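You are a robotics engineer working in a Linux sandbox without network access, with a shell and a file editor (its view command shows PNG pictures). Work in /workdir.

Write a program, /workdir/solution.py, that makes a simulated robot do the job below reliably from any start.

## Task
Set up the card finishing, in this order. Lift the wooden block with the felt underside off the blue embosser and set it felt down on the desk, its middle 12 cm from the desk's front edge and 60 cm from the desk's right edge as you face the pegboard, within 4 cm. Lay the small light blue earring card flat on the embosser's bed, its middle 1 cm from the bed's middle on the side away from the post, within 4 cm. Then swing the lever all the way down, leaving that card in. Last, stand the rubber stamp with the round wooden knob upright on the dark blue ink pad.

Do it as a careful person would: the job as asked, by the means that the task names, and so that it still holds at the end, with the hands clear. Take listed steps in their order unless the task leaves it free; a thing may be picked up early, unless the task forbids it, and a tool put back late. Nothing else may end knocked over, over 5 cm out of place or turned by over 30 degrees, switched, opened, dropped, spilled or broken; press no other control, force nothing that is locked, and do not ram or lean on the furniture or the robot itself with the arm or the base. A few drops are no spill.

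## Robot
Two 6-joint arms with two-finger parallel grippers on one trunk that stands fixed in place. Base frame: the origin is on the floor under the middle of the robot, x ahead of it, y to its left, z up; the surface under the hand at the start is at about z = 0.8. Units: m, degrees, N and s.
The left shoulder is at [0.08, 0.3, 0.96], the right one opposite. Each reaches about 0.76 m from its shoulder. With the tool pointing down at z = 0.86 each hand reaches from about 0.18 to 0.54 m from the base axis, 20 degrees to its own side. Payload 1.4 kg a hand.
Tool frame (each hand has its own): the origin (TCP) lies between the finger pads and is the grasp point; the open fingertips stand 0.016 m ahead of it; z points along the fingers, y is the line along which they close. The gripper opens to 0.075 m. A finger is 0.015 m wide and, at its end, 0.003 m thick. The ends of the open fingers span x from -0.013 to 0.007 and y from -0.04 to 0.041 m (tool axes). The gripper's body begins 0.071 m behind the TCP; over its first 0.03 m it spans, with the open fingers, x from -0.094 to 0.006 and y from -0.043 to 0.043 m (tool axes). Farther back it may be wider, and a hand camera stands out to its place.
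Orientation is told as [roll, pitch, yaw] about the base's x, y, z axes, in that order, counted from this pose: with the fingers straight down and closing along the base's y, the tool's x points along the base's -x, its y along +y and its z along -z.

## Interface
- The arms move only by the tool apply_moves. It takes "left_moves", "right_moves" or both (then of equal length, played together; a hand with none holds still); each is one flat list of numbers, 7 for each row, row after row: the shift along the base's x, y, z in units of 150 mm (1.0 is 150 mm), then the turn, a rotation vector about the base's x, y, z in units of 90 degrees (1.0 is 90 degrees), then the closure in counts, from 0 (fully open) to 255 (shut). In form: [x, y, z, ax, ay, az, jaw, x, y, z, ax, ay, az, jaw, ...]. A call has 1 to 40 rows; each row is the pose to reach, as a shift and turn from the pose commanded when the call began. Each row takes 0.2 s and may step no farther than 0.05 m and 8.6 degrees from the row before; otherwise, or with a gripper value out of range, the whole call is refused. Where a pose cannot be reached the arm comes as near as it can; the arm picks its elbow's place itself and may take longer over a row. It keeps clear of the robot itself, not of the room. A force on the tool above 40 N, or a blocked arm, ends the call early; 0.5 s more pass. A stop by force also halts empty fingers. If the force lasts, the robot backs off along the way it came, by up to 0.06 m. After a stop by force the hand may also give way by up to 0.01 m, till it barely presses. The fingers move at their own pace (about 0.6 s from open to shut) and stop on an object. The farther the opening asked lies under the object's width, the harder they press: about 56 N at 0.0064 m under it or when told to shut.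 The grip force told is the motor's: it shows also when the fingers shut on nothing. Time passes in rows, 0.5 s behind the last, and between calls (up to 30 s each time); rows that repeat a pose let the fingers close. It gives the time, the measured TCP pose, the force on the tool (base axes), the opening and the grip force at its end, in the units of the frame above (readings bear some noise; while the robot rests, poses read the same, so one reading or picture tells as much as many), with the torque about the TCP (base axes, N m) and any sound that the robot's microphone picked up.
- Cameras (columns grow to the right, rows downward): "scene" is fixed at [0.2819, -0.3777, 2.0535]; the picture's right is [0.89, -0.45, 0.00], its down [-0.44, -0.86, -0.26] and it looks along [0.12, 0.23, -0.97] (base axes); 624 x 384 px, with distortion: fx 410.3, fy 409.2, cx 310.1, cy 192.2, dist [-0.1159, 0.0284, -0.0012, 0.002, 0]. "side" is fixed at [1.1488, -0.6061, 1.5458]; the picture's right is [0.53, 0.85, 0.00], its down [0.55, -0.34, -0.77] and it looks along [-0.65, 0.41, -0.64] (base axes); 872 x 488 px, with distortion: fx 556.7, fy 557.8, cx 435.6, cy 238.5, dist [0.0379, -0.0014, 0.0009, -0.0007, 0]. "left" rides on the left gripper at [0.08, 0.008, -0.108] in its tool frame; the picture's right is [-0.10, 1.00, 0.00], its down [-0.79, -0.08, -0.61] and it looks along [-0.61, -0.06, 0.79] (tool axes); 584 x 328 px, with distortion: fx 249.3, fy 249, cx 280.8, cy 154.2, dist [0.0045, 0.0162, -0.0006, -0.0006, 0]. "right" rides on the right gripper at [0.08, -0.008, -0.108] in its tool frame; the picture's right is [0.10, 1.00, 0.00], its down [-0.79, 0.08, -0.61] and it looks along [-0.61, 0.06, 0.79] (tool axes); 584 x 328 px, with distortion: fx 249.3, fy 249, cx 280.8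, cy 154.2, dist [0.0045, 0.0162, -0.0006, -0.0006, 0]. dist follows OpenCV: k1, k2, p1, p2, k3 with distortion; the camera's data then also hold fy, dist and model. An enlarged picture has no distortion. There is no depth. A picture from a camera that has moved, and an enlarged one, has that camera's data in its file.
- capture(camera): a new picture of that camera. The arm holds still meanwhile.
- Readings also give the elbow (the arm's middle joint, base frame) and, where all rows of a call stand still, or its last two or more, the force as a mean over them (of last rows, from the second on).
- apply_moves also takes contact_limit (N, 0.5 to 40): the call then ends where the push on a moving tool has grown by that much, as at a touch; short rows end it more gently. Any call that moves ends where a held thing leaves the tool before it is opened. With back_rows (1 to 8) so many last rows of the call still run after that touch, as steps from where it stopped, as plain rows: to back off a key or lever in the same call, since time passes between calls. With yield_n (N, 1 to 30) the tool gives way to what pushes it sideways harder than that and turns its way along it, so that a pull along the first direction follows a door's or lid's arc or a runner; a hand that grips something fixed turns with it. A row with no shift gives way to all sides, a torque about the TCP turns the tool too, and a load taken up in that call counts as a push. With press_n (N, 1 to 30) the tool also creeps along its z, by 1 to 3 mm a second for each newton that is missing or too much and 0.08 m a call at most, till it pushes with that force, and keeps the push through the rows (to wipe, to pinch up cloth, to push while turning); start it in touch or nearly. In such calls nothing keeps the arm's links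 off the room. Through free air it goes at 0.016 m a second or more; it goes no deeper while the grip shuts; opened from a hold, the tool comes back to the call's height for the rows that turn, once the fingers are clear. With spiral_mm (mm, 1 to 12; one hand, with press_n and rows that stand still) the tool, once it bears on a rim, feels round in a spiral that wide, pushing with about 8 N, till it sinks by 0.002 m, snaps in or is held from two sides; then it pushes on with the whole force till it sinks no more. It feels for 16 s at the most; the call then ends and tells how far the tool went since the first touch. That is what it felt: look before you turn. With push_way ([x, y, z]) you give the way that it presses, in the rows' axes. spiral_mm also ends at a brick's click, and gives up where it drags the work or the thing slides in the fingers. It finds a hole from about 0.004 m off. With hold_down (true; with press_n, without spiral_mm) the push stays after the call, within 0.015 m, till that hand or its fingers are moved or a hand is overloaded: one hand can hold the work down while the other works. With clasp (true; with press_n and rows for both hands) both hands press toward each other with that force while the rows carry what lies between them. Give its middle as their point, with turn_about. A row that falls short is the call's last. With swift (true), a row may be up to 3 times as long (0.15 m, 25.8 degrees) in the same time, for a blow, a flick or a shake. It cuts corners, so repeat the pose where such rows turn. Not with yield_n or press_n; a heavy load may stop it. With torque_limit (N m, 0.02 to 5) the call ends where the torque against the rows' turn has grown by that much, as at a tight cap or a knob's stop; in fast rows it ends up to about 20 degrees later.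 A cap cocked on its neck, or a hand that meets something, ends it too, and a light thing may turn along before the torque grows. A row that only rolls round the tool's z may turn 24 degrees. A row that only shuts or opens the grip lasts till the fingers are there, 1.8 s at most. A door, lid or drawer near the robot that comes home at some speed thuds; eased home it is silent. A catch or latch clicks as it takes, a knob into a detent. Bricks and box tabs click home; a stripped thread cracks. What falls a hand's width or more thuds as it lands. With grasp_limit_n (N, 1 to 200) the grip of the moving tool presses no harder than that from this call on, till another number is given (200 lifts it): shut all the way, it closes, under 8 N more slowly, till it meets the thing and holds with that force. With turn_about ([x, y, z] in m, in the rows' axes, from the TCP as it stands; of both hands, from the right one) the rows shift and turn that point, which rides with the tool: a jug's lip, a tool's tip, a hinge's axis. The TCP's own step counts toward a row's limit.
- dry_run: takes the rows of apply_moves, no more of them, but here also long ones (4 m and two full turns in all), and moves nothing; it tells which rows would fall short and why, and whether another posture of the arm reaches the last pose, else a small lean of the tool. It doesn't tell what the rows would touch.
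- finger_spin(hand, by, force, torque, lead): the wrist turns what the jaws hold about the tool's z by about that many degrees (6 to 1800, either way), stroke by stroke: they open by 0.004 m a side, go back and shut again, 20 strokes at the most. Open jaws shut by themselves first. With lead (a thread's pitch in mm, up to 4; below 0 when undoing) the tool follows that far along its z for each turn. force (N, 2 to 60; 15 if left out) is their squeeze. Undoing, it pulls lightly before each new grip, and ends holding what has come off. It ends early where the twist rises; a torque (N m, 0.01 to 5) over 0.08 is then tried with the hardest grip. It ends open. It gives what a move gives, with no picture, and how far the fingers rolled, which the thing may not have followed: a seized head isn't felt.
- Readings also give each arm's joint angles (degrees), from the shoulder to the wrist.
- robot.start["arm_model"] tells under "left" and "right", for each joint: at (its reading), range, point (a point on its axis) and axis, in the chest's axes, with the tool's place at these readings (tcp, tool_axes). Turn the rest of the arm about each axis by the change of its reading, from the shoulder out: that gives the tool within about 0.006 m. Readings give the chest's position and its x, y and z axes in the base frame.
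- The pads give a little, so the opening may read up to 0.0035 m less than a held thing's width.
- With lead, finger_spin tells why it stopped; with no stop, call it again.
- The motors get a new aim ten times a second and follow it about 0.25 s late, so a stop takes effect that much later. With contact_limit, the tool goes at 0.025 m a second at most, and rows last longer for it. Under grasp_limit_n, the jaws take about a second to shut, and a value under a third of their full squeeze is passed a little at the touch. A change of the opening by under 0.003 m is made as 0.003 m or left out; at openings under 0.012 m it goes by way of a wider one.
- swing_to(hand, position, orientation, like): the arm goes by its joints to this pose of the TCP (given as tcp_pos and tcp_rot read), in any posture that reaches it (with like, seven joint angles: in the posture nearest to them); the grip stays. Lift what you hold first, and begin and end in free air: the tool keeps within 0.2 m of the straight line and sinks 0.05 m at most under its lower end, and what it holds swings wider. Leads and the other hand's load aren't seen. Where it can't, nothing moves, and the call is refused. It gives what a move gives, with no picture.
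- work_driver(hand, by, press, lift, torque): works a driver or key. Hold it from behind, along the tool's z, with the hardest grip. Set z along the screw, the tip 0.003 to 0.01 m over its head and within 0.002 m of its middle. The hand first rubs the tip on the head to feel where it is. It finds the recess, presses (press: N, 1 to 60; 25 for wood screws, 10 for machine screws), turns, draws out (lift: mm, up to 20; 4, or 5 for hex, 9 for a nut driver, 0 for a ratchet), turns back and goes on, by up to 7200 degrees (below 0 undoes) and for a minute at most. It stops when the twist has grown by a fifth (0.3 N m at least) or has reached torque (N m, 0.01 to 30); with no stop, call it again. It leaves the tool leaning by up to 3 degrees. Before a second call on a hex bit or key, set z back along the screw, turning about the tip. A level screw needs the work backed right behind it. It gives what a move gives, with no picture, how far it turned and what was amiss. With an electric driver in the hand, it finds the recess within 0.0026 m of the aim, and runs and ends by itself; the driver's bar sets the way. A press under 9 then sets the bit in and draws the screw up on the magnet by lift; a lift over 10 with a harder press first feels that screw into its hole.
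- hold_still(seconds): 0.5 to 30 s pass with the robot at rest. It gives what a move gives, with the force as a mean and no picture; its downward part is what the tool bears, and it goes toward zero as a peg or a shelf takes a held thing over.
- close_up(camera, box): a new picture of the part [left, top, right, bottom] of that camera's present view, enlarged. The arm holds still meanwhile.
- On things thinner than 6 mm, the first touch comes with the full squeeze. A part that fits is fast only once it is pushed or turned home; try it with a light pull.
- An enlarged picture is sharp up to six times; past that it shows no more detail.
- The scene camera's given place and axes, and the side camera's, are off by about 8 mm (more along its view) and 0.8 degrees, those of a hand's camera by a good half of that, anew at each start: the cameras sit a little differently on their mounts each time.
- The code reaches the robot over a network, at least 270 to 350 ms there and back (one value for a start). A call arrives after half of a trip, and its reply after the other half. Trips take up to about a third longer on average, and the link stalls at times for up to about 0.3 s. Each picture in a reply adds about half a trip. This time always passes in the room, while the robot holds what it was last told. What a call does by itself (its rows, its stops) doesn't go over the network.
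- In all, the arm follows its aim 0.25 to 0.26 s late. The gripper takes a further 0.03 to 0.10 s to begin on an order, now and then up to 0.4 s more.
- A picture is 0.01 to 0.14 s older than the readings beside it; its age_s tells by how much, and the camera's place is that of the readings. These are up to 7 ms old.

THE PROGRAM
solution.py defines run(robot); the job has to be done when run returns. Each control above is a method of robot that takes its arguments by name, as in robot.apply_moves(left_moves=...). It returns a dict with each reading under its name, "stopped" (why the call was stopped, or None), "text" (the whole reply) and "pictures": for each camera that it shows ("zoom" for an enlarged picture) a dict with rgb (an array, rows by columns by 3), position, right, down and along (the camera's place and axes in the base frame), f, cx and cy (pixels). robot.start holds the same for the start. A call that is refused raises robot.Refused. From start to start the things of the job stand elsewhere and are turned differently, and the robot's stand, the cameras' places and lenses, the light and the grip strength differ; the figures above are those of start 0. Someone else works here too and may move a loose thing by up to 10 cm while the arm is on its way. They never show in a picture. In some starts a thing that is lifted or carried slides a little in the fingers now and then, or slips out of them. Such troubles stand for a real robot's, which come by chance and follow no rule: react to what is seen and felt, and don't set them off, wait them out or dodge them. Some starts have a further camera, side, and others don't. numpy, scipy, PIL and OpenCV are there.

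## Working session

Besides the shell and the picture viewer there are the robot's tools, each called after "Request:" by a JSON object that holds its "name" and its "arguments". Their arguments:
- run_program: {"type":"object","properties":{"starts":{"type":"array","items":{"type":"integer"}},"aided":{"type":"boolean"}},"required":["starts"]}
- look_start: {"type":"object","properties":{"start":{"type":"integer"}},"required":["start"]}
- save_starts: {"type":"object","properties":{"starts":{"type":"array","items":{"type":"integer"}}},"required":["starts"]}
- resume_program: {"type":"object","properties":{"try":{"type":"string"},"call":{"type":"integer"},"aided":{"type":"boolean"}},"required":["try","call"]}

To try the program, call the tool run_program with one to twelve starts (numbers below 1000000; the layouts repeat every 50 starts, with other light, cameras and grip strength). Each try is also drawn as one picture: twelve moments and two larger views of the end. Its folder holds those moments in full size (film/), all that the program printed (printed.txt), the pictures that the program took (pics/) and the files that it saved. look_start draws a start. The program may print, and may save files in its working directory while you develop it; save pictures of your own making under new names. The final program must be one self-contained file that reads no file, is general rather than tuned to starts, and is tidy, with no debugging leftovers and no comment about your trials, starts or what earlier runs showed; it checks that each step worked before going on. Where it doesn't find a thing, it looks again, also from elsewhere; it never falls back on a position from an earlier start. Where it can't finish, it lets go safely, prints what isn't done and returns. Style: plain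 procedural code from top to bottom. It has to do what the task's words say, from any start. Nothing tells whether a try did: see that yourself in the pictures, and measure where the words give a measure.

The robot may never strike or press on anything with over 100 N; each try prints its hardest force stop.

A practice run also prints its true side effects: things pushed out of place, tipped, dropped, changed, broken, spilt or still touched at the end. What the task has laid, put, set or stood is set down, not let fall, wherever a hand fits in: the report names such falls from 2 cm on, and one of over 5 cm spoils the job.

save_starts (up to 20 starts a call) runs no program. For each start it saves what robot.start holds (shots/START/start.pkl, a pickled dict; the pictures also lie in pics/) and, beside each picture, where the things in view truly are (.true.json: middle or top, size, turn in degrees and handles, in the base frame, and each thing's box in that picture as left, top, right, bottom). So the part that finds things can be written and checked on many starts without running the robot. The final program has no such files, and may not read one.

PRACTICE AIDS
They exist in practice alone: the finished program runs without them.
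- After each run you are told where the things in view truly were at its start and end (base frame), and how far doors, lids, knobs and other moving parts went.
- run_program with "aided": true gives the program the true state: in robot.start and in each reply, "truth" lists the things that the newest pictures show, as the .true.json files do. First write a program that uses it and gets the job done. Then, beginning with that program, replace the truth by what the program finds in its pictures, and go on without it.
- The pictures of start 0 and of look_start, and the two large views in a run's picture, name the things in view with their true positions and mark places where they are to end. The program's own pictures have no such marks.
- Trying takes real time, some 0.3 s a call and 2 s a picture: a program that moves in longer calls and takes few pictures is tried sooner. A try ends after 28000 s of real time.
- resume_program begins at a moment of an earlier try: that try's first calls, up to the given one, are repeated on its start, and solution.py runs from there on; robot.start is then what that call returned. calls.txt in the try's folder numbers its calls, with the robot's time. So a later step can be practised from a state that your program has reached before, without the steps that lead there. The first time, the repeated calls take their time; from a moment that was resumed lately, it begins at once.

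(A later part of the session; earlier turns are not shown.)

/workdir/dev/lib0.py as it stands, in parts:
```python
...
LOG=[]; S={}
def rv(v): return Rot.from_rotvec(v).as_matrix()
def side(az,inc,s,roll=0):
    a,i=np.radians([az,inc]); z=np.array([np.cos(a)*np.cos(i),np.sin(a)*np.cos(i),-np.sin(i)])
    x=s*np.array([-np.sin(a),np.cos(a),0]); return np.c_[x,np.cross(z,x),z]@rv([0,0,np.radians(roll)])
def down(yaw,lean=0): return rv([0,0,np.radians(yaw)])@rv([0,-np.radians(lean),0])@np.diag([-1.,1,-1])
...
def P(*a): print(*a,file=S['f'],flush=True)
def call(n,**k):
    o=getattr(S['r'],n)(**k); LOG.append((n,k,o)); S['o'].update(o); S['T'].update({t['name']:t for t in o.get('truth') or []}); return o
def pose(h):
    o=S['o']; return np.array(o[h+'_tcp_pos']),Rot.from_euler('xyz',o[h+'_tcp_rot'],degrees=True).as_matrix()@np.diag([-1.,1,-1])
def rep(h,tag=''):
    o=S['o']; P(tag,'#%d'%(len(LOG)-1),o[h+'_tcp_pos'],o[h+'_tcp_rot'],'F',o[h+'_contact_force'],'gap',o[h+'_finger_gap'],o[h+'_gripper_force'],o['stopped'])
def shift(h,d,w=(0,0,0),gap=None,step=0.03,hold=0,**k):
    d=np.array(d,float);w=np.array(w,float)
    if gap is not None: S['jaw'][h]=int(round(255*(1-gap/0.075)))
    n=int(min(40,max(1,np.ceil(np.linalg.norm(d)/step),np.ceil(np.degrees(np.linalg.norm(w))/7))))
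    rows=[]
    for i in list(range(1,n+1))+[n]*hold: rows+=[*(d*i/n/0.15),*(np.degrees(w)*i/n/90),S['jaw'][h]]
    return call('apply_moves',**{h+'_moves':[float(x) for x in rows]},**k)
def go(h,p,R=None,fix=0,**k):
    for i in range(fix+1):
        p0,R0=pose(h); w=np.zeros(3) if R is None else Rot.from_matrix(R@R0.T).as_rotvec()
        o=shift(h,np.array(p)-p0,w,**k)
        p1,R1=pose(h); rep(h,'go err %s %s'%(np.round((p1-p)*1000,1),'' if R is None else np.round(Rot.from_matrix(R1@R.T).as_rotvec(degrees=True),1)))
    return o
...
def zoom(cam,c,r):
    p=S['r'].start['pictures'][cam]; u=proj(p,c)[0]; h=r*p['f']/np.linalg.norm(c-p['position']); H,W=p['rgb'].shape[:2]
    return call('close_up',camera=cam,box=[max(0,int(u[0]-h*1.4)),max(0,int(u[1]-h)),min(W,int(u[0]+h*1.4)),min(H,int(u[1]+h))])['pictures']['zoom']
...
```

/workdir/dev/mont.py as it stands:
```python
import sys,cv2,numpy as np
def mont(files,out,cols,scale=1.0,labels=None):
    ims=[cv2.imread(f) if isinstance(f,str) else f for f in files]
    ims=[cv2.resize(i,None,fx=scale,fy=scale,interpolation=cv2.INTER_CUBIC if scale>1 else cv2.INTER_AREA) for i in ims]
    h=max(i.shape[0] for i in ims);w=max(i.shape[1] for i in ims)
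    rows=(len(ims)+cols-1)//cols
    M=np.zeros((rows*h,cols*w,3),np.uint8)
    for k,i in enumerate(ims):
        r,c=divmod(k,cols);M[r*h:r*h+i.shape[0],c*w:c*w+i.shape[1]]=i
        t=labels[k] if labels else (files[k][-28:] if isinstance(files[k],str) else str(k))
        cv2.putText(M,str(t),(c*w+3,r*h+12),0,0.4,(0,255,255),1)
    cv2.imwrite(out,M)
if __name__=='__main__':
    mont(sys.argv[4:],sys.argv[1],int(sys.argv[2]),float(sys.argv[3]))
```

View /workdir/dev/m1.png

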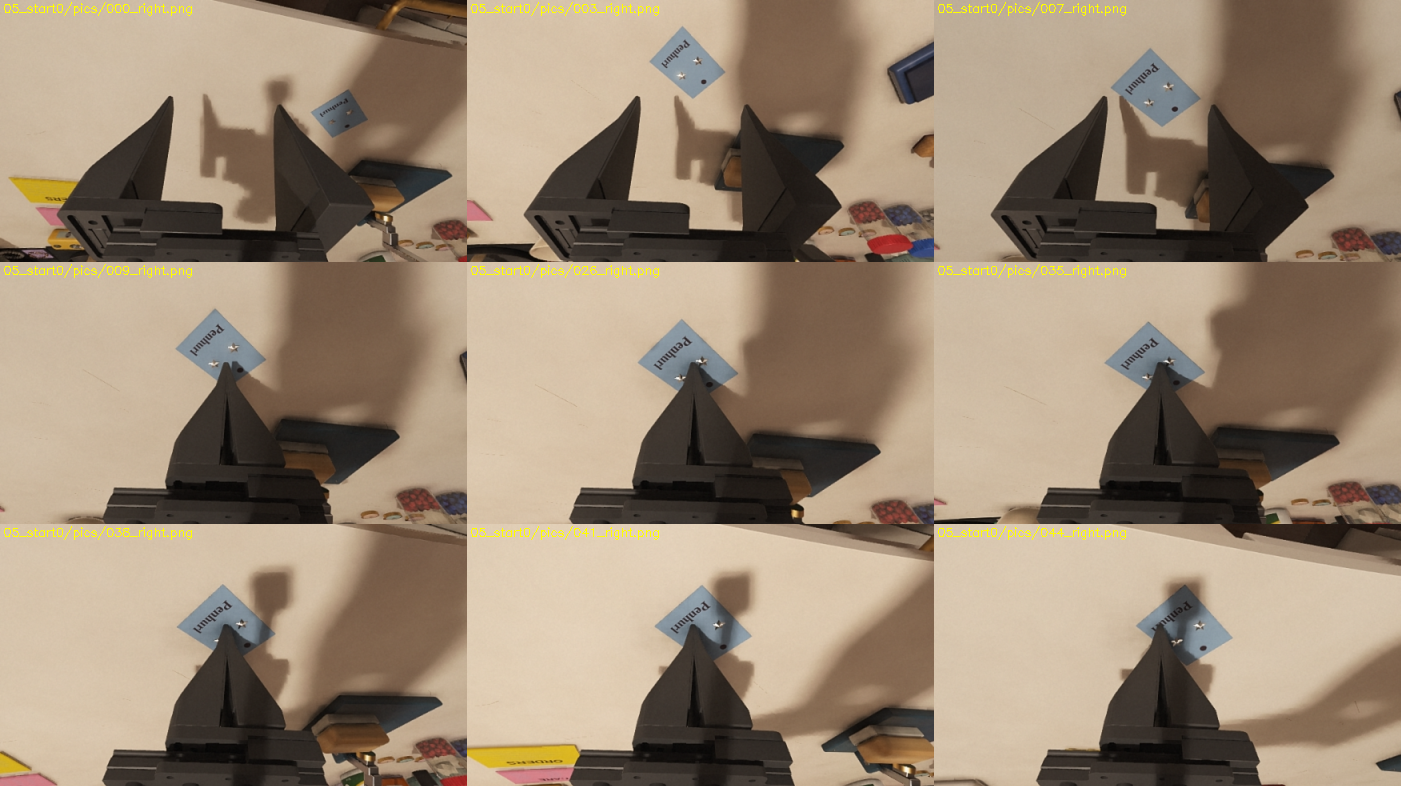

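```bash
cd /workdir; cat > dev/t2.py <<'E'
def fk(h,q):
    m=S['r'].start['arm_model'][h]; R=np.eye(3); t=np.array(S['r'].start['chest position']); ax=[];pt=[]
    for a,p,q0,qi in zip(m['axis'],m['point'],m['at'],q):
        a=np.array(a);p=np.array(p); ax.append(R@a); pt.append(R@p+t)
        Ri=rv(a*np.radians(qi-q0)); t=t+R@(p-Ri@p); R=R@Ri
    return R@m['tcp']+t,R@np.array(m['tool_axes']).T,np.array(ax),np.array(pt)
def margin(h,Pp,R):
    m=S['r'].start['arm_model'][h]; q=np.array(m['at'],float); q[4]=20; lim=np.array(m['range'])
    for i in range(100):
        p,r,ax,pt=fk(h,q)
        e=np.r_[Pp-p,0.2*Rot.from_matrix(R@r.T).as_rotvec()]
        if np.linalg.norm(e)<5e-4: return min(q[3]-15,np.delete(np.minimum(q-lim[:,0],lim[:,1]-q),2).min())
        J=np.c_[np.cross(ax,p-pt),0.2*ax].T
        d=J.T@np.linalg.solve(J@J.T+1e-4*np.eye(6),e); d*=min(1,0.3/np.abs(d).max())
        q=np.clip(q+np.degrees(d),lim[:,0],lim[:,1])
    return -1
def upright(h,p,yaw=None,l0=0):
    if yaw is None: yaw=np.degrees(np.arctan2(p[1]-(.3 if h=='left' else -.3),p[0]-.06))
    for l in range(l0,70,5):
        if min(margin(h,p,down(yaw,l)),margin(h,p+[0,0,.06],down(yaw,l)))>6: break
    P('lean',l,'yaw',yaw); return down(yaw,l)
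def tr(n):
    t=S['T'][n]; P('   >>',n,t.get('centre'),t.get('yaw'),t.get('tilt'),t.get('now')); return np.array(t.get('centre',t.get('top'))),t.get('yaw')
def snap(h,tag):
    call('capture',camera=h); LOG[-1][1]['tag']=tag
def tip(h):
    p,R=pose(h); return p+R@[-.002,0,.016]
Z=np.array([0,0,1.])
def do_block(edge,dy):
    h='right'; c,yaw=tr('felt wiping block'); R=down(90,45)
    go(h,c+[-.05,-.13,.1],down(60,25)); snap(h,'block')
    go(h,c+[0,-.05,.06],R,hold=2); snap(h,'block'); c,yaw=tr('felt wiping block')
    go(h,c+[0,-.007,.011],R,step=.012,hold=2); snap(h,'block')
    shift(h,[0,0,0],gap=0,grasp_limit_n=25); rep(h,'grip'); tr('felt wiping block')
    go(h,c+[0,-.012,.03],R,step=.008); snap(h,'block held')
    g=np.array([edge+.12,dy-.2-.007,.828]); go(h,g+.025*Z,R,step=.02,hold=2); snap(h,'block held'); tr('felt wiping block')
    go(h,g-.008*Z,R,step=.005,hold=2); tr('felt wiping block')
    shift(h,[0,0,0],gap=.075); rep(h,'open'); go(h,g+[0,-.03,.07],R); snap(h,'block'); tr('felt wiping block')
def do_slide(edge,dy):
    h='right'
    for i in range(9):
        c,yaw=tr('earring card')
        if c[1]<-.54 and c[0]<edge+.009: break
        if c[1]>dy-.25 and c[0]>edge+.065: g=np.array([edge+.05,max(c[1],dy-.09)])
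        elif c[1]>-.54: g=np.array([edge+.045,-.57])
        else: g=np.array([edge+.006,c[1]])
        d=g-c[:2]; L=np.linalg.norm(d); u=np.r_[d/L,0]; L=min(L,.22)
        p=c-u*.008; R=upright(h,p+.016*Z,0); p=p-R@[-.002,0,.016]
        go(h,p+.05*Z,R,gap=0,hold=2); snap(h,'card')
        go(h,p+.012*Z,R,step=.01,hold=1)
        shift(h,[0,0,0],hold=9,press_n=3,push_way=[0,0,-1]); rep(h,'press'); t0=tip(h); P('tip',t0); snap(h,'card pressed')
        cmd=np.zeros(3)
        for k in range(6):
            e=t0+u*L-tip(h); e[2]=0
            if np.linalg.norm(e)<(.003 if L<.06 else .012): break
            e*=1 if k==0 else .7
            shift(h,e,step=.01,press_n=3,push_way=[0,0,-1]); cmd+=e; rep(h,'slide'); P('tip',tip(h)); tr('earring card')
        snap(h,'card pressed')
        e=tip(h)-t0-cmd; e[2]=0
        shift(h,e); rep(h,'relax'); tr('earring card')
        shift(h,.05*Z,step=.01); rep(h,'up')
def do_pick(edge,dy):
    h='right'; c,yaw=tr('earring card'); snap(h,'card')
    R=side(10,12,1); g=np.array([edge-.021,c[1],.804])
    go(h,g+[0.02,0,.12],down(-30,30),gap=.035)
    go(h,g+[-.01,0,.08],R,hold=2); snap(h,'card side'); P(S['o']['right_joint angles'])
    go(h,g+[-.04,0,.04],R,hold=2); snap(h,'card side')
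    go(h,g+[-.04,-.007,0],R,hold=2,fix=1); snap(h,'card side')
    go(h,g,R,hold=2,step=.006); snap(h,'card side'); zoom('side',g,.08); tr('earring card')
    shift(h,[0,0,0],gap=0,grasp_limit_n=20); rep(h,'grip'); tr('earring card'); zoom('side',g,.08)
    go(h,g+[0,0,.03],R,step=.006); tr('earring card'); snap(h,'card held')
    go(h,g+[.05,0,.08],side(20,25,1),step=.015); tr('earring card'); snap(h,'card held')
def do_lay(edge,dy):
    h='right'; b,_=tr('embosser bed'); R=side(45,25,1); g=b+[-.01,0,0]
    go(h,g+[-.07,-.1,.07],R,step=.02); snap(h,'bed')
    c,_=tr('earring card'); p,R0=pose(h); off=R0.T@(c-p); P('off',off)
    go(h,g-R@off+.03*Z,R,step=.012,hold=2); snap(h,'bed')
    go(h,g-R@off+.014*Z,R,step=.005,hold=2); tr('earring card'); zoom('side',g,.1)
    shift(h,[0,0,0],gap=.016); rep(h,'open'); tr('earring card'); zoom('side',g,.1)
    p=pose(h)[0]; go(h,p-.05*side(45,0,1)[:,2]+.005*Z,side(45,40,1),step=.006); tr('earring card')
    go(h,p+[-.08,-.08,.1],down(10,30),gap=.075); snap(h,'bed')
def do_lever(edge,dy):
    h='right'; t=S['T']['embosser lever']; pv=np.array(t['pivot']); R=down(0,45)
    arc=lambda a: pv+.112*np.array([-np.cos(np.radians(a)),0,np.sin(np.radians(a))])
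    go(h,arc(61)-.07*R[:,2],R,hold=2); snap(h,'lever')
    go(h,arc(61),R,step=.012,hold=2); snap(h,'lever')
    shift(h,[0,0,0],gap=0,grasp_limit_n=30); rep(h,'grip'); zoom('side',arc(61),.1)
    for a in range(61,-10,-9):
        shift(h,arc(max(a,20)-9)-arc(max(a,20)),step=.006); rep(h,'a%d'%a); tr('embosser lever')
    zoom('side',arc(30),.1)
    shift(h,.02*Z); rep(h,'relax'); tr('embosser lever')
    shift(h,[0,0,0],gap=.075); go(h,arc(16)+[-.03,0,.08],down(0,30)); snap(h,'lever down'); tr('embosser lever'); tr('earring card')
    go(h,np.array([.35,-.4,.96]),down(0,10))
def do_stamp(edge,dy):
    h='left'; c,yaw=tr('rubber stamp'); p,py=tr('ink pad'); D=(py-yaw+110)%180-110
    g=c+.027*Z; R=upright(h,g,0,15); R2=rv([0,0,np.radians(D)])@R; g2=np.r_[p[:2],.881]
    go(h,g2+.06*Z,R2,hold=2); snap(h,'pad')
    go(h,g+.06*Z,R,hold=2); snap(h,'stamp'); c,yaw=tr('rubber stamp'); g=c+.027*Z
    go(h,g+.04*Z,R,hold=2,gap=.055); snap(h,'stamp')
    go(h,g,R,hold=2,step=.01); snap(h,'stamp')
    shift(h,[0,0,0],gap=0,grasp_limit_n=25); rep(h,'grip'); tr('rubber stamp')
    go(h,g+.035*Z,R,step=.008); snap(h,'stamp held')
    go(h,g2+.02*Z,R2,step=.015,hold=2); snap(h,'pad held'); c,_=tr('rubber stamp'); p,py=tr('ink pad')
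    d=p-c; d[2]=.854-c[2]-.008; shift(h,d,step=.005,hold=2); rep(h,'down'); tr('rubber stamp')
    shift(h,[0,0,0],gap=.06); shift(h,.07*Z,step=.012); snap(h,'stamp on pad'); tr('rubber stamp')
def main(robot):
    T=S['T']; edge=T['desk front']['top'][0]-.14; dy=T['desk front']['top'][1]
    go('left',np.array([.39,.3,.95]),down(0)); go('left',np.array([.28,.55,.96]),down(40,10))
    go('right',np.array([edge+.1,-.7,.92]),down(-30,15),hold=2); snap('right','corner')
    call('capture',camera='scene'); zoom('scene',np.array([edge+.16,dy+.05,.8]),.36); LOG[-1][1]['tag']='over'
    for f in (do_block,do_slide,do_pick,do_lay,do_lever,do_stamp):
        P('=====',f.__name__); f(edge,dy)
E
cat dev/lib0.py dev/t2.py > solution.py
```

```text
(no output)
```

Request:
{"name": "run_program", "arguments": {"starts": [22], "aided": true}}

```text
start 22: the program crashed; ended at 160 s after 100 calls; force stops 0; side effects: none; picture: runs/006_start22/film.png
truly, at the start (base frame, m): felt wiping block middle [0.445, -0.045, 0.829], turned -90.0 degrees; desk front top [0.38, -0.05, 0.8], turned -90.0 degrees; earring card middle [0.334, -0.114, 0.8], turned -98.0 degrees; embosser bed top [0.46, 0.0, 0.812], turned -90.0 degrees; embosser lever middle [0.484, 0.0, 0.88], turned to -0.0 degrees (shut 0.0, open 45.0); rubber stamp middle [0.487, 0.249, 0.839], turned -161.0 degrees; ink pad middle [0.328, 0.05, 0.807], turned -115.0 degrees; blue jar lid middle [0.565, 0.315, 0.867], turned -90.0 degrees; blue bead jar middle [0.565, 0.315, 0.835], turned -90.0 degrees; red jar lid middle [0.565, 0.24, 0.867], turned -90.0 degrees; red bead jar middle [0.565, 0.24, 0.835], turned -90.0 degrees; white jar lid middle [0.565, 0.39, 0.867], turned -90.0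 degrees; white bead jar middle [0.565, 0.39, 0.835], turned -90.0 degrees; bangle middle [0.57, 0.48, 0.803], turned -90.0 degrees; index card middle [0.565, -0.52, 0.801], turned -90.0 degrees; resin pendant middle [0.68, 0.295, 0.803], turned 0.0 degrees
truly, at the end (base frame, m): felt wiping block middle [0.363, -0.254, 0.817], turned -89.0 degrees; desk front top [0.38, -0.05, 0.8], turned -90.0 degrees; earring card middle [0.246, -0.567, 0.8], turned -105.0 degrees; embosser bed top [0.46, 0.0, 0.812], turned -90.0 degrees; embosser lever middle [0.484, 0.0, 0.88], turned to -0.0 degrees (shut 0.0, open 45.0); rubber stamp middle [0.487, 0.249, 0.839], turned -161.0 degrees; ink pad middle [0.328, 0.05, 0.807], turned -115.0 degrees; card embosser middle [0.465, 0.0, 0.821], turned -90.0 degrees; wide shallow drawer middle [0.443, -0.039, 0.698], slid to 0.0 (shut 0.0, open 0.36); bangle middle [0.57, 0.565, 0.803], turned -90.0 degrees; left top drawer middle [0.441, 0.546, 0.672], slid to 0.0 (shut 0.0, open 0.36); bangle middle [0.57, 0.48, 0.803], turned -90.0 degrees; white jar lid middle [0.565, 0.39, 0.867], turned -90.0 degrees; bangle middle [0.57, 0.65, 0.803], turned -90.0 degrees; white bead jar middle [0.565, 0.39, 0.835], turned -90.0 degrees; pliers middle [0.708, -0.222, 0.808], turned -82.0 degrees
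truly, parts that move: embosser lever turns from 0 (shut) to 45 (open) degrees: -0 at the start, -0 to -0 on the way, -0 at the end; wide shallow drawer slides from 0 (shut) to 360 (open) mm: 0 at the start, 0 to 0 on the way, 0 at the end; left top drawer slides from 0 (shut) to 360 (open) mm: 0 at the start, 0 to 0 on the way, 0 at the end; right top drawer slides from 0 (shut) to 360 (open) mm: 0 at the start, 0 to 0 on the way, 0 at the end; mirror light key slides from 0 (shut) to 2 (open) mm: -0 at the start, -0 to -0 on the way, -0 at the end; right middle drawer slides from 0 (shut) to 360 (open) mm: 0 at the start, 0 to 0 on the way, 0 at the end
Traceback (most recent call last):
  File "solution.py", line 42, in run
    try: main(robot)
         ~~~~^^^^^^^
  File "solution.py", line 155, in main
    P('=====',f.__name__); f(edge,dy)
                           ~^^^^^^^^^
  File "solution.py", line 120, in do_lay
    go(h,g-R@off+.03*Z,R,step=.012,hold=2); snap(h,'bed')
    ~~^^^^^^^^^^^^^^^^^^^^^^^^^^^^^^^^^^^^
  File "solution.py", line 30, in go
    o=shift(h,np.array(p)-p0,w,**k)
  File "solution.py", line 26, in shift
    return call('apply_moves',**{h+'_moves':[float(x) for x in rows]},**k)
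  File "solution.py", line 15, in call
    o=getattr(S['r'],n)(**k); LOG.append((n,k,o)); S['o'].update(o); S['T'].update({t['name']:t for t in o.get('truth') or []}); return o
Refused: moves must be a list of 7 to 280 entries
```

```bash
cd /workdir; d=$(ls -d runs/* | tail -1); cat $d/log.txt | sed 's/ None//g; s/, /,/g; s/  */ /g; s/felt wiping //; s/earring //' | cut -c1-170 | awk '/^go err/{sub(/ \[0\.[0-9]*,.*F /," F ")} {print}' | grep -v "^slide\|^lean"
```

```text
go err [-1.6 -0.9 -4.4] [-0.2 0.9 -0.3] #1 F [-0.8,0.6,-2.5] gap 0.0749 0.1
go err [-0.4 -1.3 4.5] [ 0.8 -0.2 0.3] #2 F [-2.8,-4.5,-2.5] gap 0.0749 0.1
go err [ 0.5 -0.8 4.4] [-0.8 -0.1 -0.2] #3 F [-2.6,4.1,-1.0] gap 0.0749 0.0
===== do_block
 >> block [0.445,-0.045,0.829] -90.0 0
go err [-3.1 -0.4 -5.6] [-0.5 1.1 0.1] #7 F [-4.1,-1.7,-0.6] gap 0.0749 0.0
go err [-0.1 1.5 2. ] [ 0.1 -0.1 -0. ] #9 F [-2.5,0.0,0.1] gap 0.0749 0.1
 >> block [0.445,-0.045,0.829] -90.0 0
go err [ 3.8 -1.7 4.2] [ 0.7 -0.3 0.1] #11 F [-0.7,-1.8,2.0] gap 0.0749 0.0
grip #13 [0.4487,-0.0533,0.8439] [-0.5,-45.6,90.5] F [-1.2,-1.2,2.4] gap 0.0397 21.4
 >> block [0.45,-0.045,0.829] -91.0 1
go err [ -5.1 -0.5 -13.4] [-0.4 1.7 0.1] #14 F [2.3,1.4,-1.8] gap 0.0397 20.8
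go err [4.9 0.2 4.5] [-0.4 -0.9 -0.4] #16 F [3.4,0.2,-0.9] gap 0.0397 21.1
 >> block [0.367,-0.257,0.836] -91.0 4
go err [ 1.7 2.6 18.8] [ 1.4 -1.1 -0.1] #18 F [-0.9,-0.2,8.6] gap 0.039 25.4
 >> block [0.365,-0.254,0.819] -89.0 6
open #19 [0.3608,-0.2552,0.8291] [-1.5,-46.1,91.0] F [0.1,0.2,2.2] gap 0.0749 0.0
go err [-2.5 3.4 -7.7] [0. 1.3 0.1] #20 F [-1.0,1.6,-3.8] gap 0.0749 0.0
 >> block [0.363,-0.254,0.817] -89.0 0
===== do_slide
 >> card [0.334,-0.114,0.8] -98.0 0
go err [ 0.4 -5.7 4.2] [-0.2 0.4 0.6] #22 F [-3.9,-3.2,-0.3] gap 0.0 25.0
go err [1.7 1.4 3.1] [ 0.1 -0.2 0.3] #24 F [0.4,-0.4,0.4] gap 0.0 24.9
press #25 [0.3418,-0.1122,0.8163] [0.1,-0.2,0.3] F [0.7,-0.6,4.6] gap 0.0 24.9
tip [ 0.3439 -0.1122 0.8003]
tip [ 0.3239 -0.1061 0.7994]
 >> card [0.316,-0.106,0.8] -98.0 0
tip [ 0.3109 -0.1058 0.7989]
 >> card [0.304,-0.104,0.8] -98.0 0
tip [ 0.3051 -0.1074 0.7984]
 >> card [0.299,-0.105,0.8] -99.0 0
tip [ 0.3017 -0.1085 0.7983]
 >> card [0.296,-0.106,0.8] -99.0 0
tip [ 0.3006 -0.1092 0.7981]
 >> card [0.294,-0.106,0.8] -98.0 0
tip [ 0.2992 -0.1098 0.7983]
 >> card [0.293,-0.107,0.8] -98.0 0
relax #34 [0.2988,-0.1081,0.8158] [0.4,-1.3,-0.3] F [-4.3,-2.9,8.1] gap 0.0 24.7
 >> card [0.292,-0.107,0.8] -98.0 0
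up #35 [0.293,-0.112,0.8485] [-0.9,0.7,-0.2] F [0.1,0.3,-1.8] gap 0.0 25.0
 >> card [0.292,-0.107,0.8] -98.0 0
go err [ 1.3 -1. 1.1] [ 0.1 -0.2 0.1] #36 F [-0.5,0.1,-2.0] gap 0.0 25.6
go err [2.3 1.6 8.2] [ 0.7 -1.1 0.1] #38 F [0.5,-0.2,0.7] gap 0.0 24.9
press #39 [0.2929,-0.0961,0.8162] [0.7,-1.1,0.1] F [0.4,0.1,3.7] gap 0.0 24.9
tip [ 0.2952 -0.0959 0.8002]
tip [ 0.3051 -0.2983 0.8004]
 >> card [0.302,-0.298,0.8] -101.0 0
tip [ 0.299 -0.3132 0.8005]
 >> card [0.296,-0.313,0.8] -101.0 0
relax #44 [0.297,-0.313,0.8166] [1.7,-1.4,0.0] F [-3.2,-0.8,9.3] gap 0.0 25.3
 >> card [0.296,-0.313,0.8] -101.0 0
up #45 [0.2923,-0.3137,0.8551] [1.2,0.2,0.2] F [-0.1,-0.2,-2.4] gap 0.0 25.3
 >> card [0.296,-0.313,0.8] -101.0 0
go err [ 0.2 -0.9 -0.5] [-0.3 -0.2 0.3] #46 F [0.0,-1.3,-2.0] gap 0.0 25.2
go err [ 3.2 -0.3 7.5] [-0.3 -0.7 -0.1] #48 F [-0.9,-0.6,1.4] gap 0.0 25.4
press #49 [0.2979,-0.3048,0.8171] [-0.3,-0.6,0.0] F [-0.9,-1.5,3.7] gap 0.0 25.1
tip [ 0.3001 -0.3049 0.8011]
tip [ 0.289 -0.5116 0.8002]
 >> card [0.281,-0.495,0.8] -104.0 0
tip [ 0.289 -0.5131 0.8005]
 >> card [0.281,-0.495,0.8] -104.0 0
relax #54 [0.2881,-0.5114,0.8157] [0.6,-0.8,-0.6] F [2.8,-1.6,4.5] gap 0.0 25.3
 >> card [0.281,-0.495,0.8] -104.0 0
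up #55 [0.2834,-0.5095,0.8528] [0.6,-0.1,-0.6] F [-0.1,0.9,-1.5] gap 0.0 25.3
 >> card [0.281,-0.495,0.8] -104.0 0
go err [ 6. -5.6 4.4] [-0.8 -0.6 0.2] #56 F [2.1,-2.9,0.2] gap 0.0 25.1
go err [-3.7 1.8 4.8] [-0.4 -0.2 0.2] #58 F [0.1,-0.6,1.2] gap 0.0 25.1
press #59 [0.2751,-0.4858,0.8163] [-0.4,-0.2,0.1] F [0.1,0.0,6.2] gap 0.0 25.3
tip [ 0.2772 -0.4859 0.8003]
tip [ 0.2779 -0.5493 0.8004]
 >> card [0.279,-0.554,0.8] -106.0 0
tip [ 0.2792 -0.5558 0.8006]
 >> card [0.28,-0.56,0.8] -106.0 0
relax #64 [0.2785,-0.5547,0.8158] [0.0,-0.3,0.0] F [3.9,-3.6,4.0] gap 0.0 25.1
 >> card [0.28,-0.561,0.8] -106.0 0
up #65 [0.2745,-0.5512,0.8522] [0.7,0.4,0.0] F [-0.2,-0.5,-2.9] gap 0.0 24.9
 >> card [0.28,-0.561,0.8] -106.0 0
go err [ 0.6 -2.7 7.9] [-0.7 -0.6 -0. ] #66 F [-3.6,2.6,-0.2] gap 0.0 24.5
go err [ 1.8 -1.4 2.1] [-0.1 -0. 0.2] #68 F [-0.9,-1.1,1.3] gap 0.0 24.8
press #69 [0.288,-0.5623,0.8159] [-0.2,0.0,0.2] F [0.7,-0.5,4.8] gap 0.0 25.2
tip [ 0.29 -0.5623 0.7999]
tip [ 0.275 -0.5689 0.7988]
 >> card [0.267,-0.568,0.8] -106.0 0
tip [ 0.2644 -0.5696 0.7981]
 >> card [0.256,-0.569,0.8] -106.0 0
tip [ 0.2599 -0.5686 0.7979]
 >> card [0.252,-0.568,0.8] -106.0 0
tip [ 0.2572 -0.5668 0.7975]
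 >> card [0.249,-0.567,0.8] -106.0 0
tip [ 0.2565 -0.5665 0.797 ]
 >> card [0.248,-0.567,0.8] -106.0 0
tip [ 0.255 -0.5652 0.7971]
 >> card [0.246,-0.566,0.8] -106.0 0
relax #78 [0.2538,-0.567,0.8148] [-1.1,-0.2,0.4] F [-3.4,3.7,7.9] gap 0.0 25.3
 >> card [0.246,-0.566,0.8] -106.0 1
up #79 [0.2487,-0.5624,0.8473] [0.5,1.3,0.3] F [0.2,0.5,-2.8] gap 0.0 25.6
 >> card [0.246,-0.566,0.8] -106.0 0
===== do_pick
 >> card [0.246,-0.566,0.8] -106.0 0
go err [ 4.8 -1.7 4.1] [-0.6 -0.1 0.1] #81 F [1.3,-3.6,-0.4] gap 0.0349 0.2
go err [-1. 0.9 2. ] [0.1 0.3 0.1] #82 F [2.6,3.7,1.6] gap 0.0349 0.0
[-90.7,43.6,0.0,103.7,73.3,16.4,-41.6]
go err [ 0. -1.4 2. ] [ 0.1 -0.5 -0.8] #84 F [1.4,2.7,1.7] gap 0.0349 0.0
go err [-1.3 -1.3 0.1] [-0.3 0.1 -0.1] #86 F [0.0,1.9,2.9] gap 0.0349 0.1
go err [-1. -0.9 -0.6] [-0.2 0.2 0.1] #87 F [0.2,0.1,1.4] gap 0.0349 0.1
go err [ 0. 4.4 -6.8] [1.1 0.7 0.5] #89 F [-1.6,-3.0,-2.7] gap 0.0349 0.1
 >> card [0.246,-0.566,0.8] -106.0 0
grip #92 [0.2196,-0.5615,0.799] [77.9,1.4,-79.7] F [-1.8,-1.9,-0.9] gap 0.0 0.1
 >> card [0.246,-0.566,0.8] -106.0 0
go err [ 0.9 0.7 -2.1] [ 0.1 -0.1 0.2] #94 F [1.5,3.3,-0.3] gap 0.0 0.1
 >> card [0.246,-0.567,0.8] -105.0 0
go err [-1.2 0.3 1.9] [ 0.3 -0.5 -0.3] #96 F [-1.4,-2.3,-3.1] gap 0.0 0.0
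 >> card [0.246,-0.567,0.8] -105.0 0
===== do_lay
 >> embosser bed -90.0
go err [-0.8 -3.1 1.5] [-1.1 0.3 0.3] #98 F [-1.0,-1.3,2.8] gap 0.0 0.0
 >> card [0.246,-0.567,0.8] -105.0 0
off [-0.2307 -0.2628 -0.3429]
```

```bash
cd /workdir; cat > dev/show.py <<'E'
import sys,pickle; sys.path.insert(0,'/workdir/dev')
from mont import mont
import cv2,glob
d=glob.glob('/workdir/runs/'+sys.argv[1])[0]; L=pickle.load(open(d+'/log.pkl','rb')); a,b=int(sys.argv[2]),int(sys.argv[3])
ims=[];lab=[]
for i in range(a,min(b+1,len(L))):
    for c,p in L[i][2].get('pictures',{}).items():
        im=p['rgb'][...,::-1]; ims.append(cv2.resize(im,(500,int(500*im.shape[0]/im.shape[1])),interpolation=cv2.INTER_AREA)); lab.append('%d %s %s'%(i,c,L[i][1].get('tag','')))
mont(ims,'/workdir/dev/m1.png',3,1,lab)
E
python3 dev/show.py 006_start22 80 97
```

```text
(no output)
```

View /workdir/dev/m1.png

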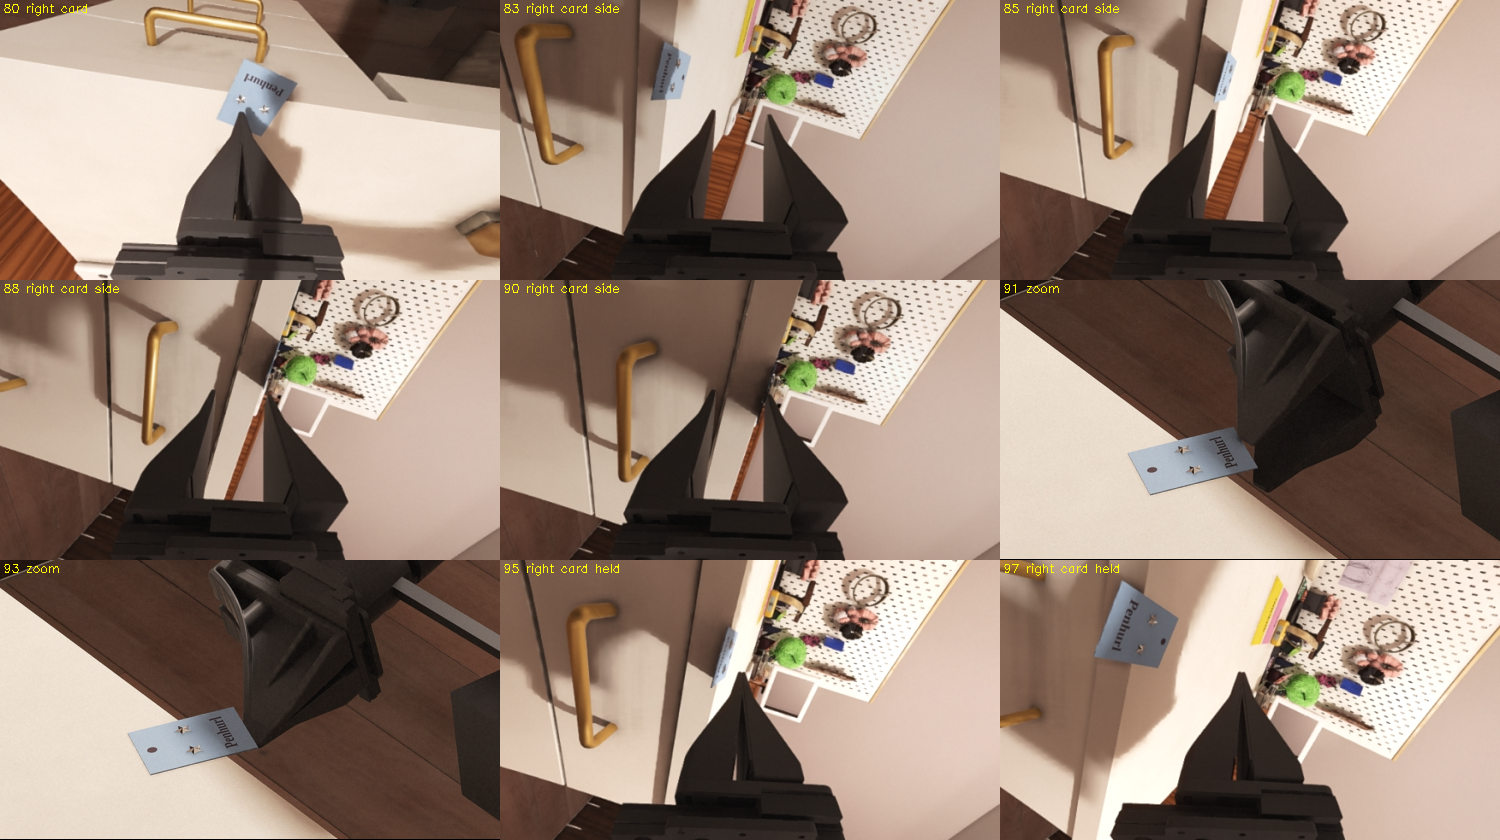

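```bash
cd /workdir; cat > dev/col.py <<'E'
import json,pickle,numpy as np,cv2,collections
np.set_printoptions(precision=2,suppress=True,linewidth=200)
D=collections.defaultdict(list)
for s in range(40):
    st=pickle.load(open(f'shots/{s}/start.pkl','rb'))
    for cam,p in st['pictures'].items():
        if cam=='side': continue
        im=cv2.GaussianBlur(p['rgb'].astype(np.float32),(0,0),.7); L=np.log(im+8); v=im.mean(2)
        ok=(v>np.percentile(v,75))&(im.max(2)<250); w=np.median(L[ok],0) if ok.sum()>500 else np.median(L[v>np.percentile(v,75)],0)
        k='scene' if cam=='scene' else 'hand'
        D[k,'white'].append([w[2]-w[0],w[1]-w[0],w.mean(),(im.max(2)>250).mean()])
        L=L-w; F=np.dstack([L[...,2]-L[...,0],L[...,1]-L[...,0],L.mean(2),L[...,1]-L[...,2]])
        for t in json.load(open(f'shots/{s}/pics/000_{cam}.true.json'))['things']:
            if t['name'] in('earring card','ink pad','rubber stamp','felt wiping block','card embosser','blue jar lid') and 'box' in t:
                l,tp,r,b=t['box']; q=F[max(tp,0):b,max(l,0):r].reshape(-1,4)
                if len(q)<50 or (cam!='scene' and (b>170 or tp<3)): continue
                key=q[:,3] if t['name'] in('rubber stamp','felt wiping block') else q[:,0]
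                D[k,t['name']].append(np.median(q[key>np.percentile(key,65)],0))
        if cam!='scene':
            D[k,'finger'].append(np.median(F[215:240,165:190].reshape(-1,4),0))
            D[k,'finger'].append(np.median(F[215:240,375:400].reshape(-1,4),0))
            q=F[110:220,225:335].reshape(-1,4); D[k,'shadow'].append(np.median(q[q[:,2]<np.percentile(q[:,2],25)],0))
print('B-R, G-R, lum, G-B  (5%,50%,95%)')
for k in sorted(D):
    a=np.array(D[k]); print(k,len(a),*np.percentile(a,[4,50,96],axis=0).T)
E
python3 dev/col.py
cat > dev/t3.py <<'E'
def main(robot):
    T=S['T']; edge=T['desk front']['top'][0]-.14; dy=T['desk front']['top'][1]
    go('left',np.array([.39,.3,.96]),down(0)); go('left',np.array([.25,.58,.96]),down(40,10))
    go('right',np.array([edge+.07,-.68,.92]),down(-90,15),hold=2); snap('right','corner')
    call('capture',camera='scene'); zoom('scene',np.array([.43,0,.8]),.38); LOG[-1][1]['tag']='over'
    h='right'
    go(h,np.array([edge+.07,dy-.2,.88]),down(-90,0),hold=2); snap('right','edge')
    c,yaw=tr('earring card'); R=upright(h,c+.016*Z,0)
    go(h,c+.09*Z,R,hold=2); snap(h,'card'); c,yaw=tr('earring card'); go(h,c+.05*Z,R,hold=2,gap=0); snap(h,'card')
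    c,yaw=tr('felt wiping block'); R=down(90,45)
    go(h,c+[-.02,-.12,.1],down(75,35),gap=.075,hold=2); snap(h,'block'); c,yaw=tr('felt wiping block')
    go(h,c+[0,-.05,.06],R,hold=2); snap(h,'block'); c,yaw=tr('felt wiping block')
    go(h,c+[0,-.007,.011],R,step=.012,hold=2)
    shift(h,[0,0,0],gap=0); rep(h,'grip'); tr('felt wiping block')
    go(h,c+[0,-.012,.04],R,step=.008); snap(h,'block held')
    g=np.array([edge+.12,dy-.2-.007,.828]); go(h,g+.025*Z,R,step=.02,hold=2); snap(h,'block held'); tr('felt wiping block')
    go(h,g-.004*Z,R,step=.005,hold=2); tr('felt wiping block')
    shift(h,[0,0,0],gap=.075); rep(h,'open'); go(h,g+[0,-.03,.08],R,hold=2); snap(h,'block'); tr('felt wiping block')
    b,_=tr('embosser bed'); pv=np.array(T['embosser lever']['pivot']); R=down(0,45)
    go(h,b+[-.08,-.03,.12],down(10,25),hold=2); snap(h,'bed')
    go(h,b+[-.07,-.07,.09],side(45,25,1),gap=0,hold=2); snap(h,'bed')
    go(h,b+[-.04,-.04,.06],side(45,25,1),gap=0,hold=2); snap(h,'bed')
    go(h,b+[-.08,-.07,.11],side(45,35,1),gap=0.075)
    arc=lambda a: pv+.112*np.array([-np.cos(np.radians(a)),0,np.sin(np.radians(a))])
    go(h,arc(61)-.07*R[:,2],R,hold=2); snap(h,'lever')
    go(h,arc(61),R,step=.012,hold=2); snap(h,'lever')
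    shift(h,[0,0,0],gap=0); rep(h,'lever grip')
    for a in range(61,-20,-9):
        shift(h,arc(max(a,20)-9)-arc(max(a,20)),step=.006); rep(h,'lever a%d'%a); tr('embosser lever')
    shift(h,.03*Z); rep(h,'lever relax'); tr('embosser lever')
    shift(h,[0,0,0],gap=.075); go(h,arc(16)+[-.03,0,.08],down(0,25),hold=2); snap(h,'lever'); tr('embosser lever')
    go(h,np.array([.35,-.4,.96]),down(0,10))
    do_stamp(edge,dy)
E
cat dev/lib0.py dev/t2.py dev/t3.py > solution.py
```

```text
B-R, G-R, lum, G-B  (5%,50%,95%)
('hand', 'earring card') 11 [0.27 0.29 0.4 ] [0.11 0.13 0.19] [-1.04 -0.84 -0.44] [-0.2  -0.17 -0.15]
('hand', 'finger') 160 [-0.16 -0.04  0.03] [-0.1  -0.04 -0.01] [-1.59 -1.37 -1.14] [-0.03 -0.    0.05]
('hand', 'ink pad') 16 [0.01 0.36 0.46] [0.   0.07 0.1 ] [-1.46 -1.3   0.  ] [-0.35 -0.3  -0.  ]
('hand', 'rubber stamp') 2 [-0.63 -0.63 -0.63] [-0.28 -0.28 -0.28] [-0.7  -0.68 -0.67] [0.35 0.35 0.35]
('hand', 'shadow') 80 [-0.31 -0.21  0.24] [-0.18 -0.13  0.03] [-1.19 -0.62 -0.08] [-0.22  0.08  0.14]
('hand', 'white') 80 [-0.26 -0.18 -0.07] [-0.12 -0.08 -0.02] [5.17 5.34 5.52] [0.   0.   0.37]
('scene', 'blue jar lid') 39 [1.12 1.21 1.26] [0.43 0.51 0.54] [-0.92 -0.81 -0.72] [-0.72 -0.7  -0.65]
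('scene', 'card embosser') 37 [0.13 0.29 0.41] [0.06 0.15 0.23] [-1.4  -1.06 -0.86] [-0.19 -0.14 -0.08]
('scene', 'earring card') 40 [0.21 0.28 0.37] [0.08 0.13 0.17] [-0.85 -0.65 -0.14] [-0.2  -0.16 -0.12]
('scene', 'felt wiping block') 40 [-0.64 -0.56 -0.44] [-0.29 -0.26 -0.16] [-0.92 -0.76 -0.31] [0.26 0.32 0.36]
('scene', 'ink pad') 40 [0.34 0.42 0.46] [0.04 0.08 0.1 ] [-1.49 -1.4  -1.33] [-0.36 -0.34 -0.31]
('scene', 'rubber stamp') 40 [-0.68 -0.65 -0.46] [-0.3  -0.27 -0.22] [-1.17 -0.6  -0.5 ] [0.23 0.37 0.4 ]
('scene', 'white') 40 [-0.28 -0.2  -0.11] [-0.14 -0.1  -0.05] [5.21 5.31 5.41] [0.   0.   0.11]
```

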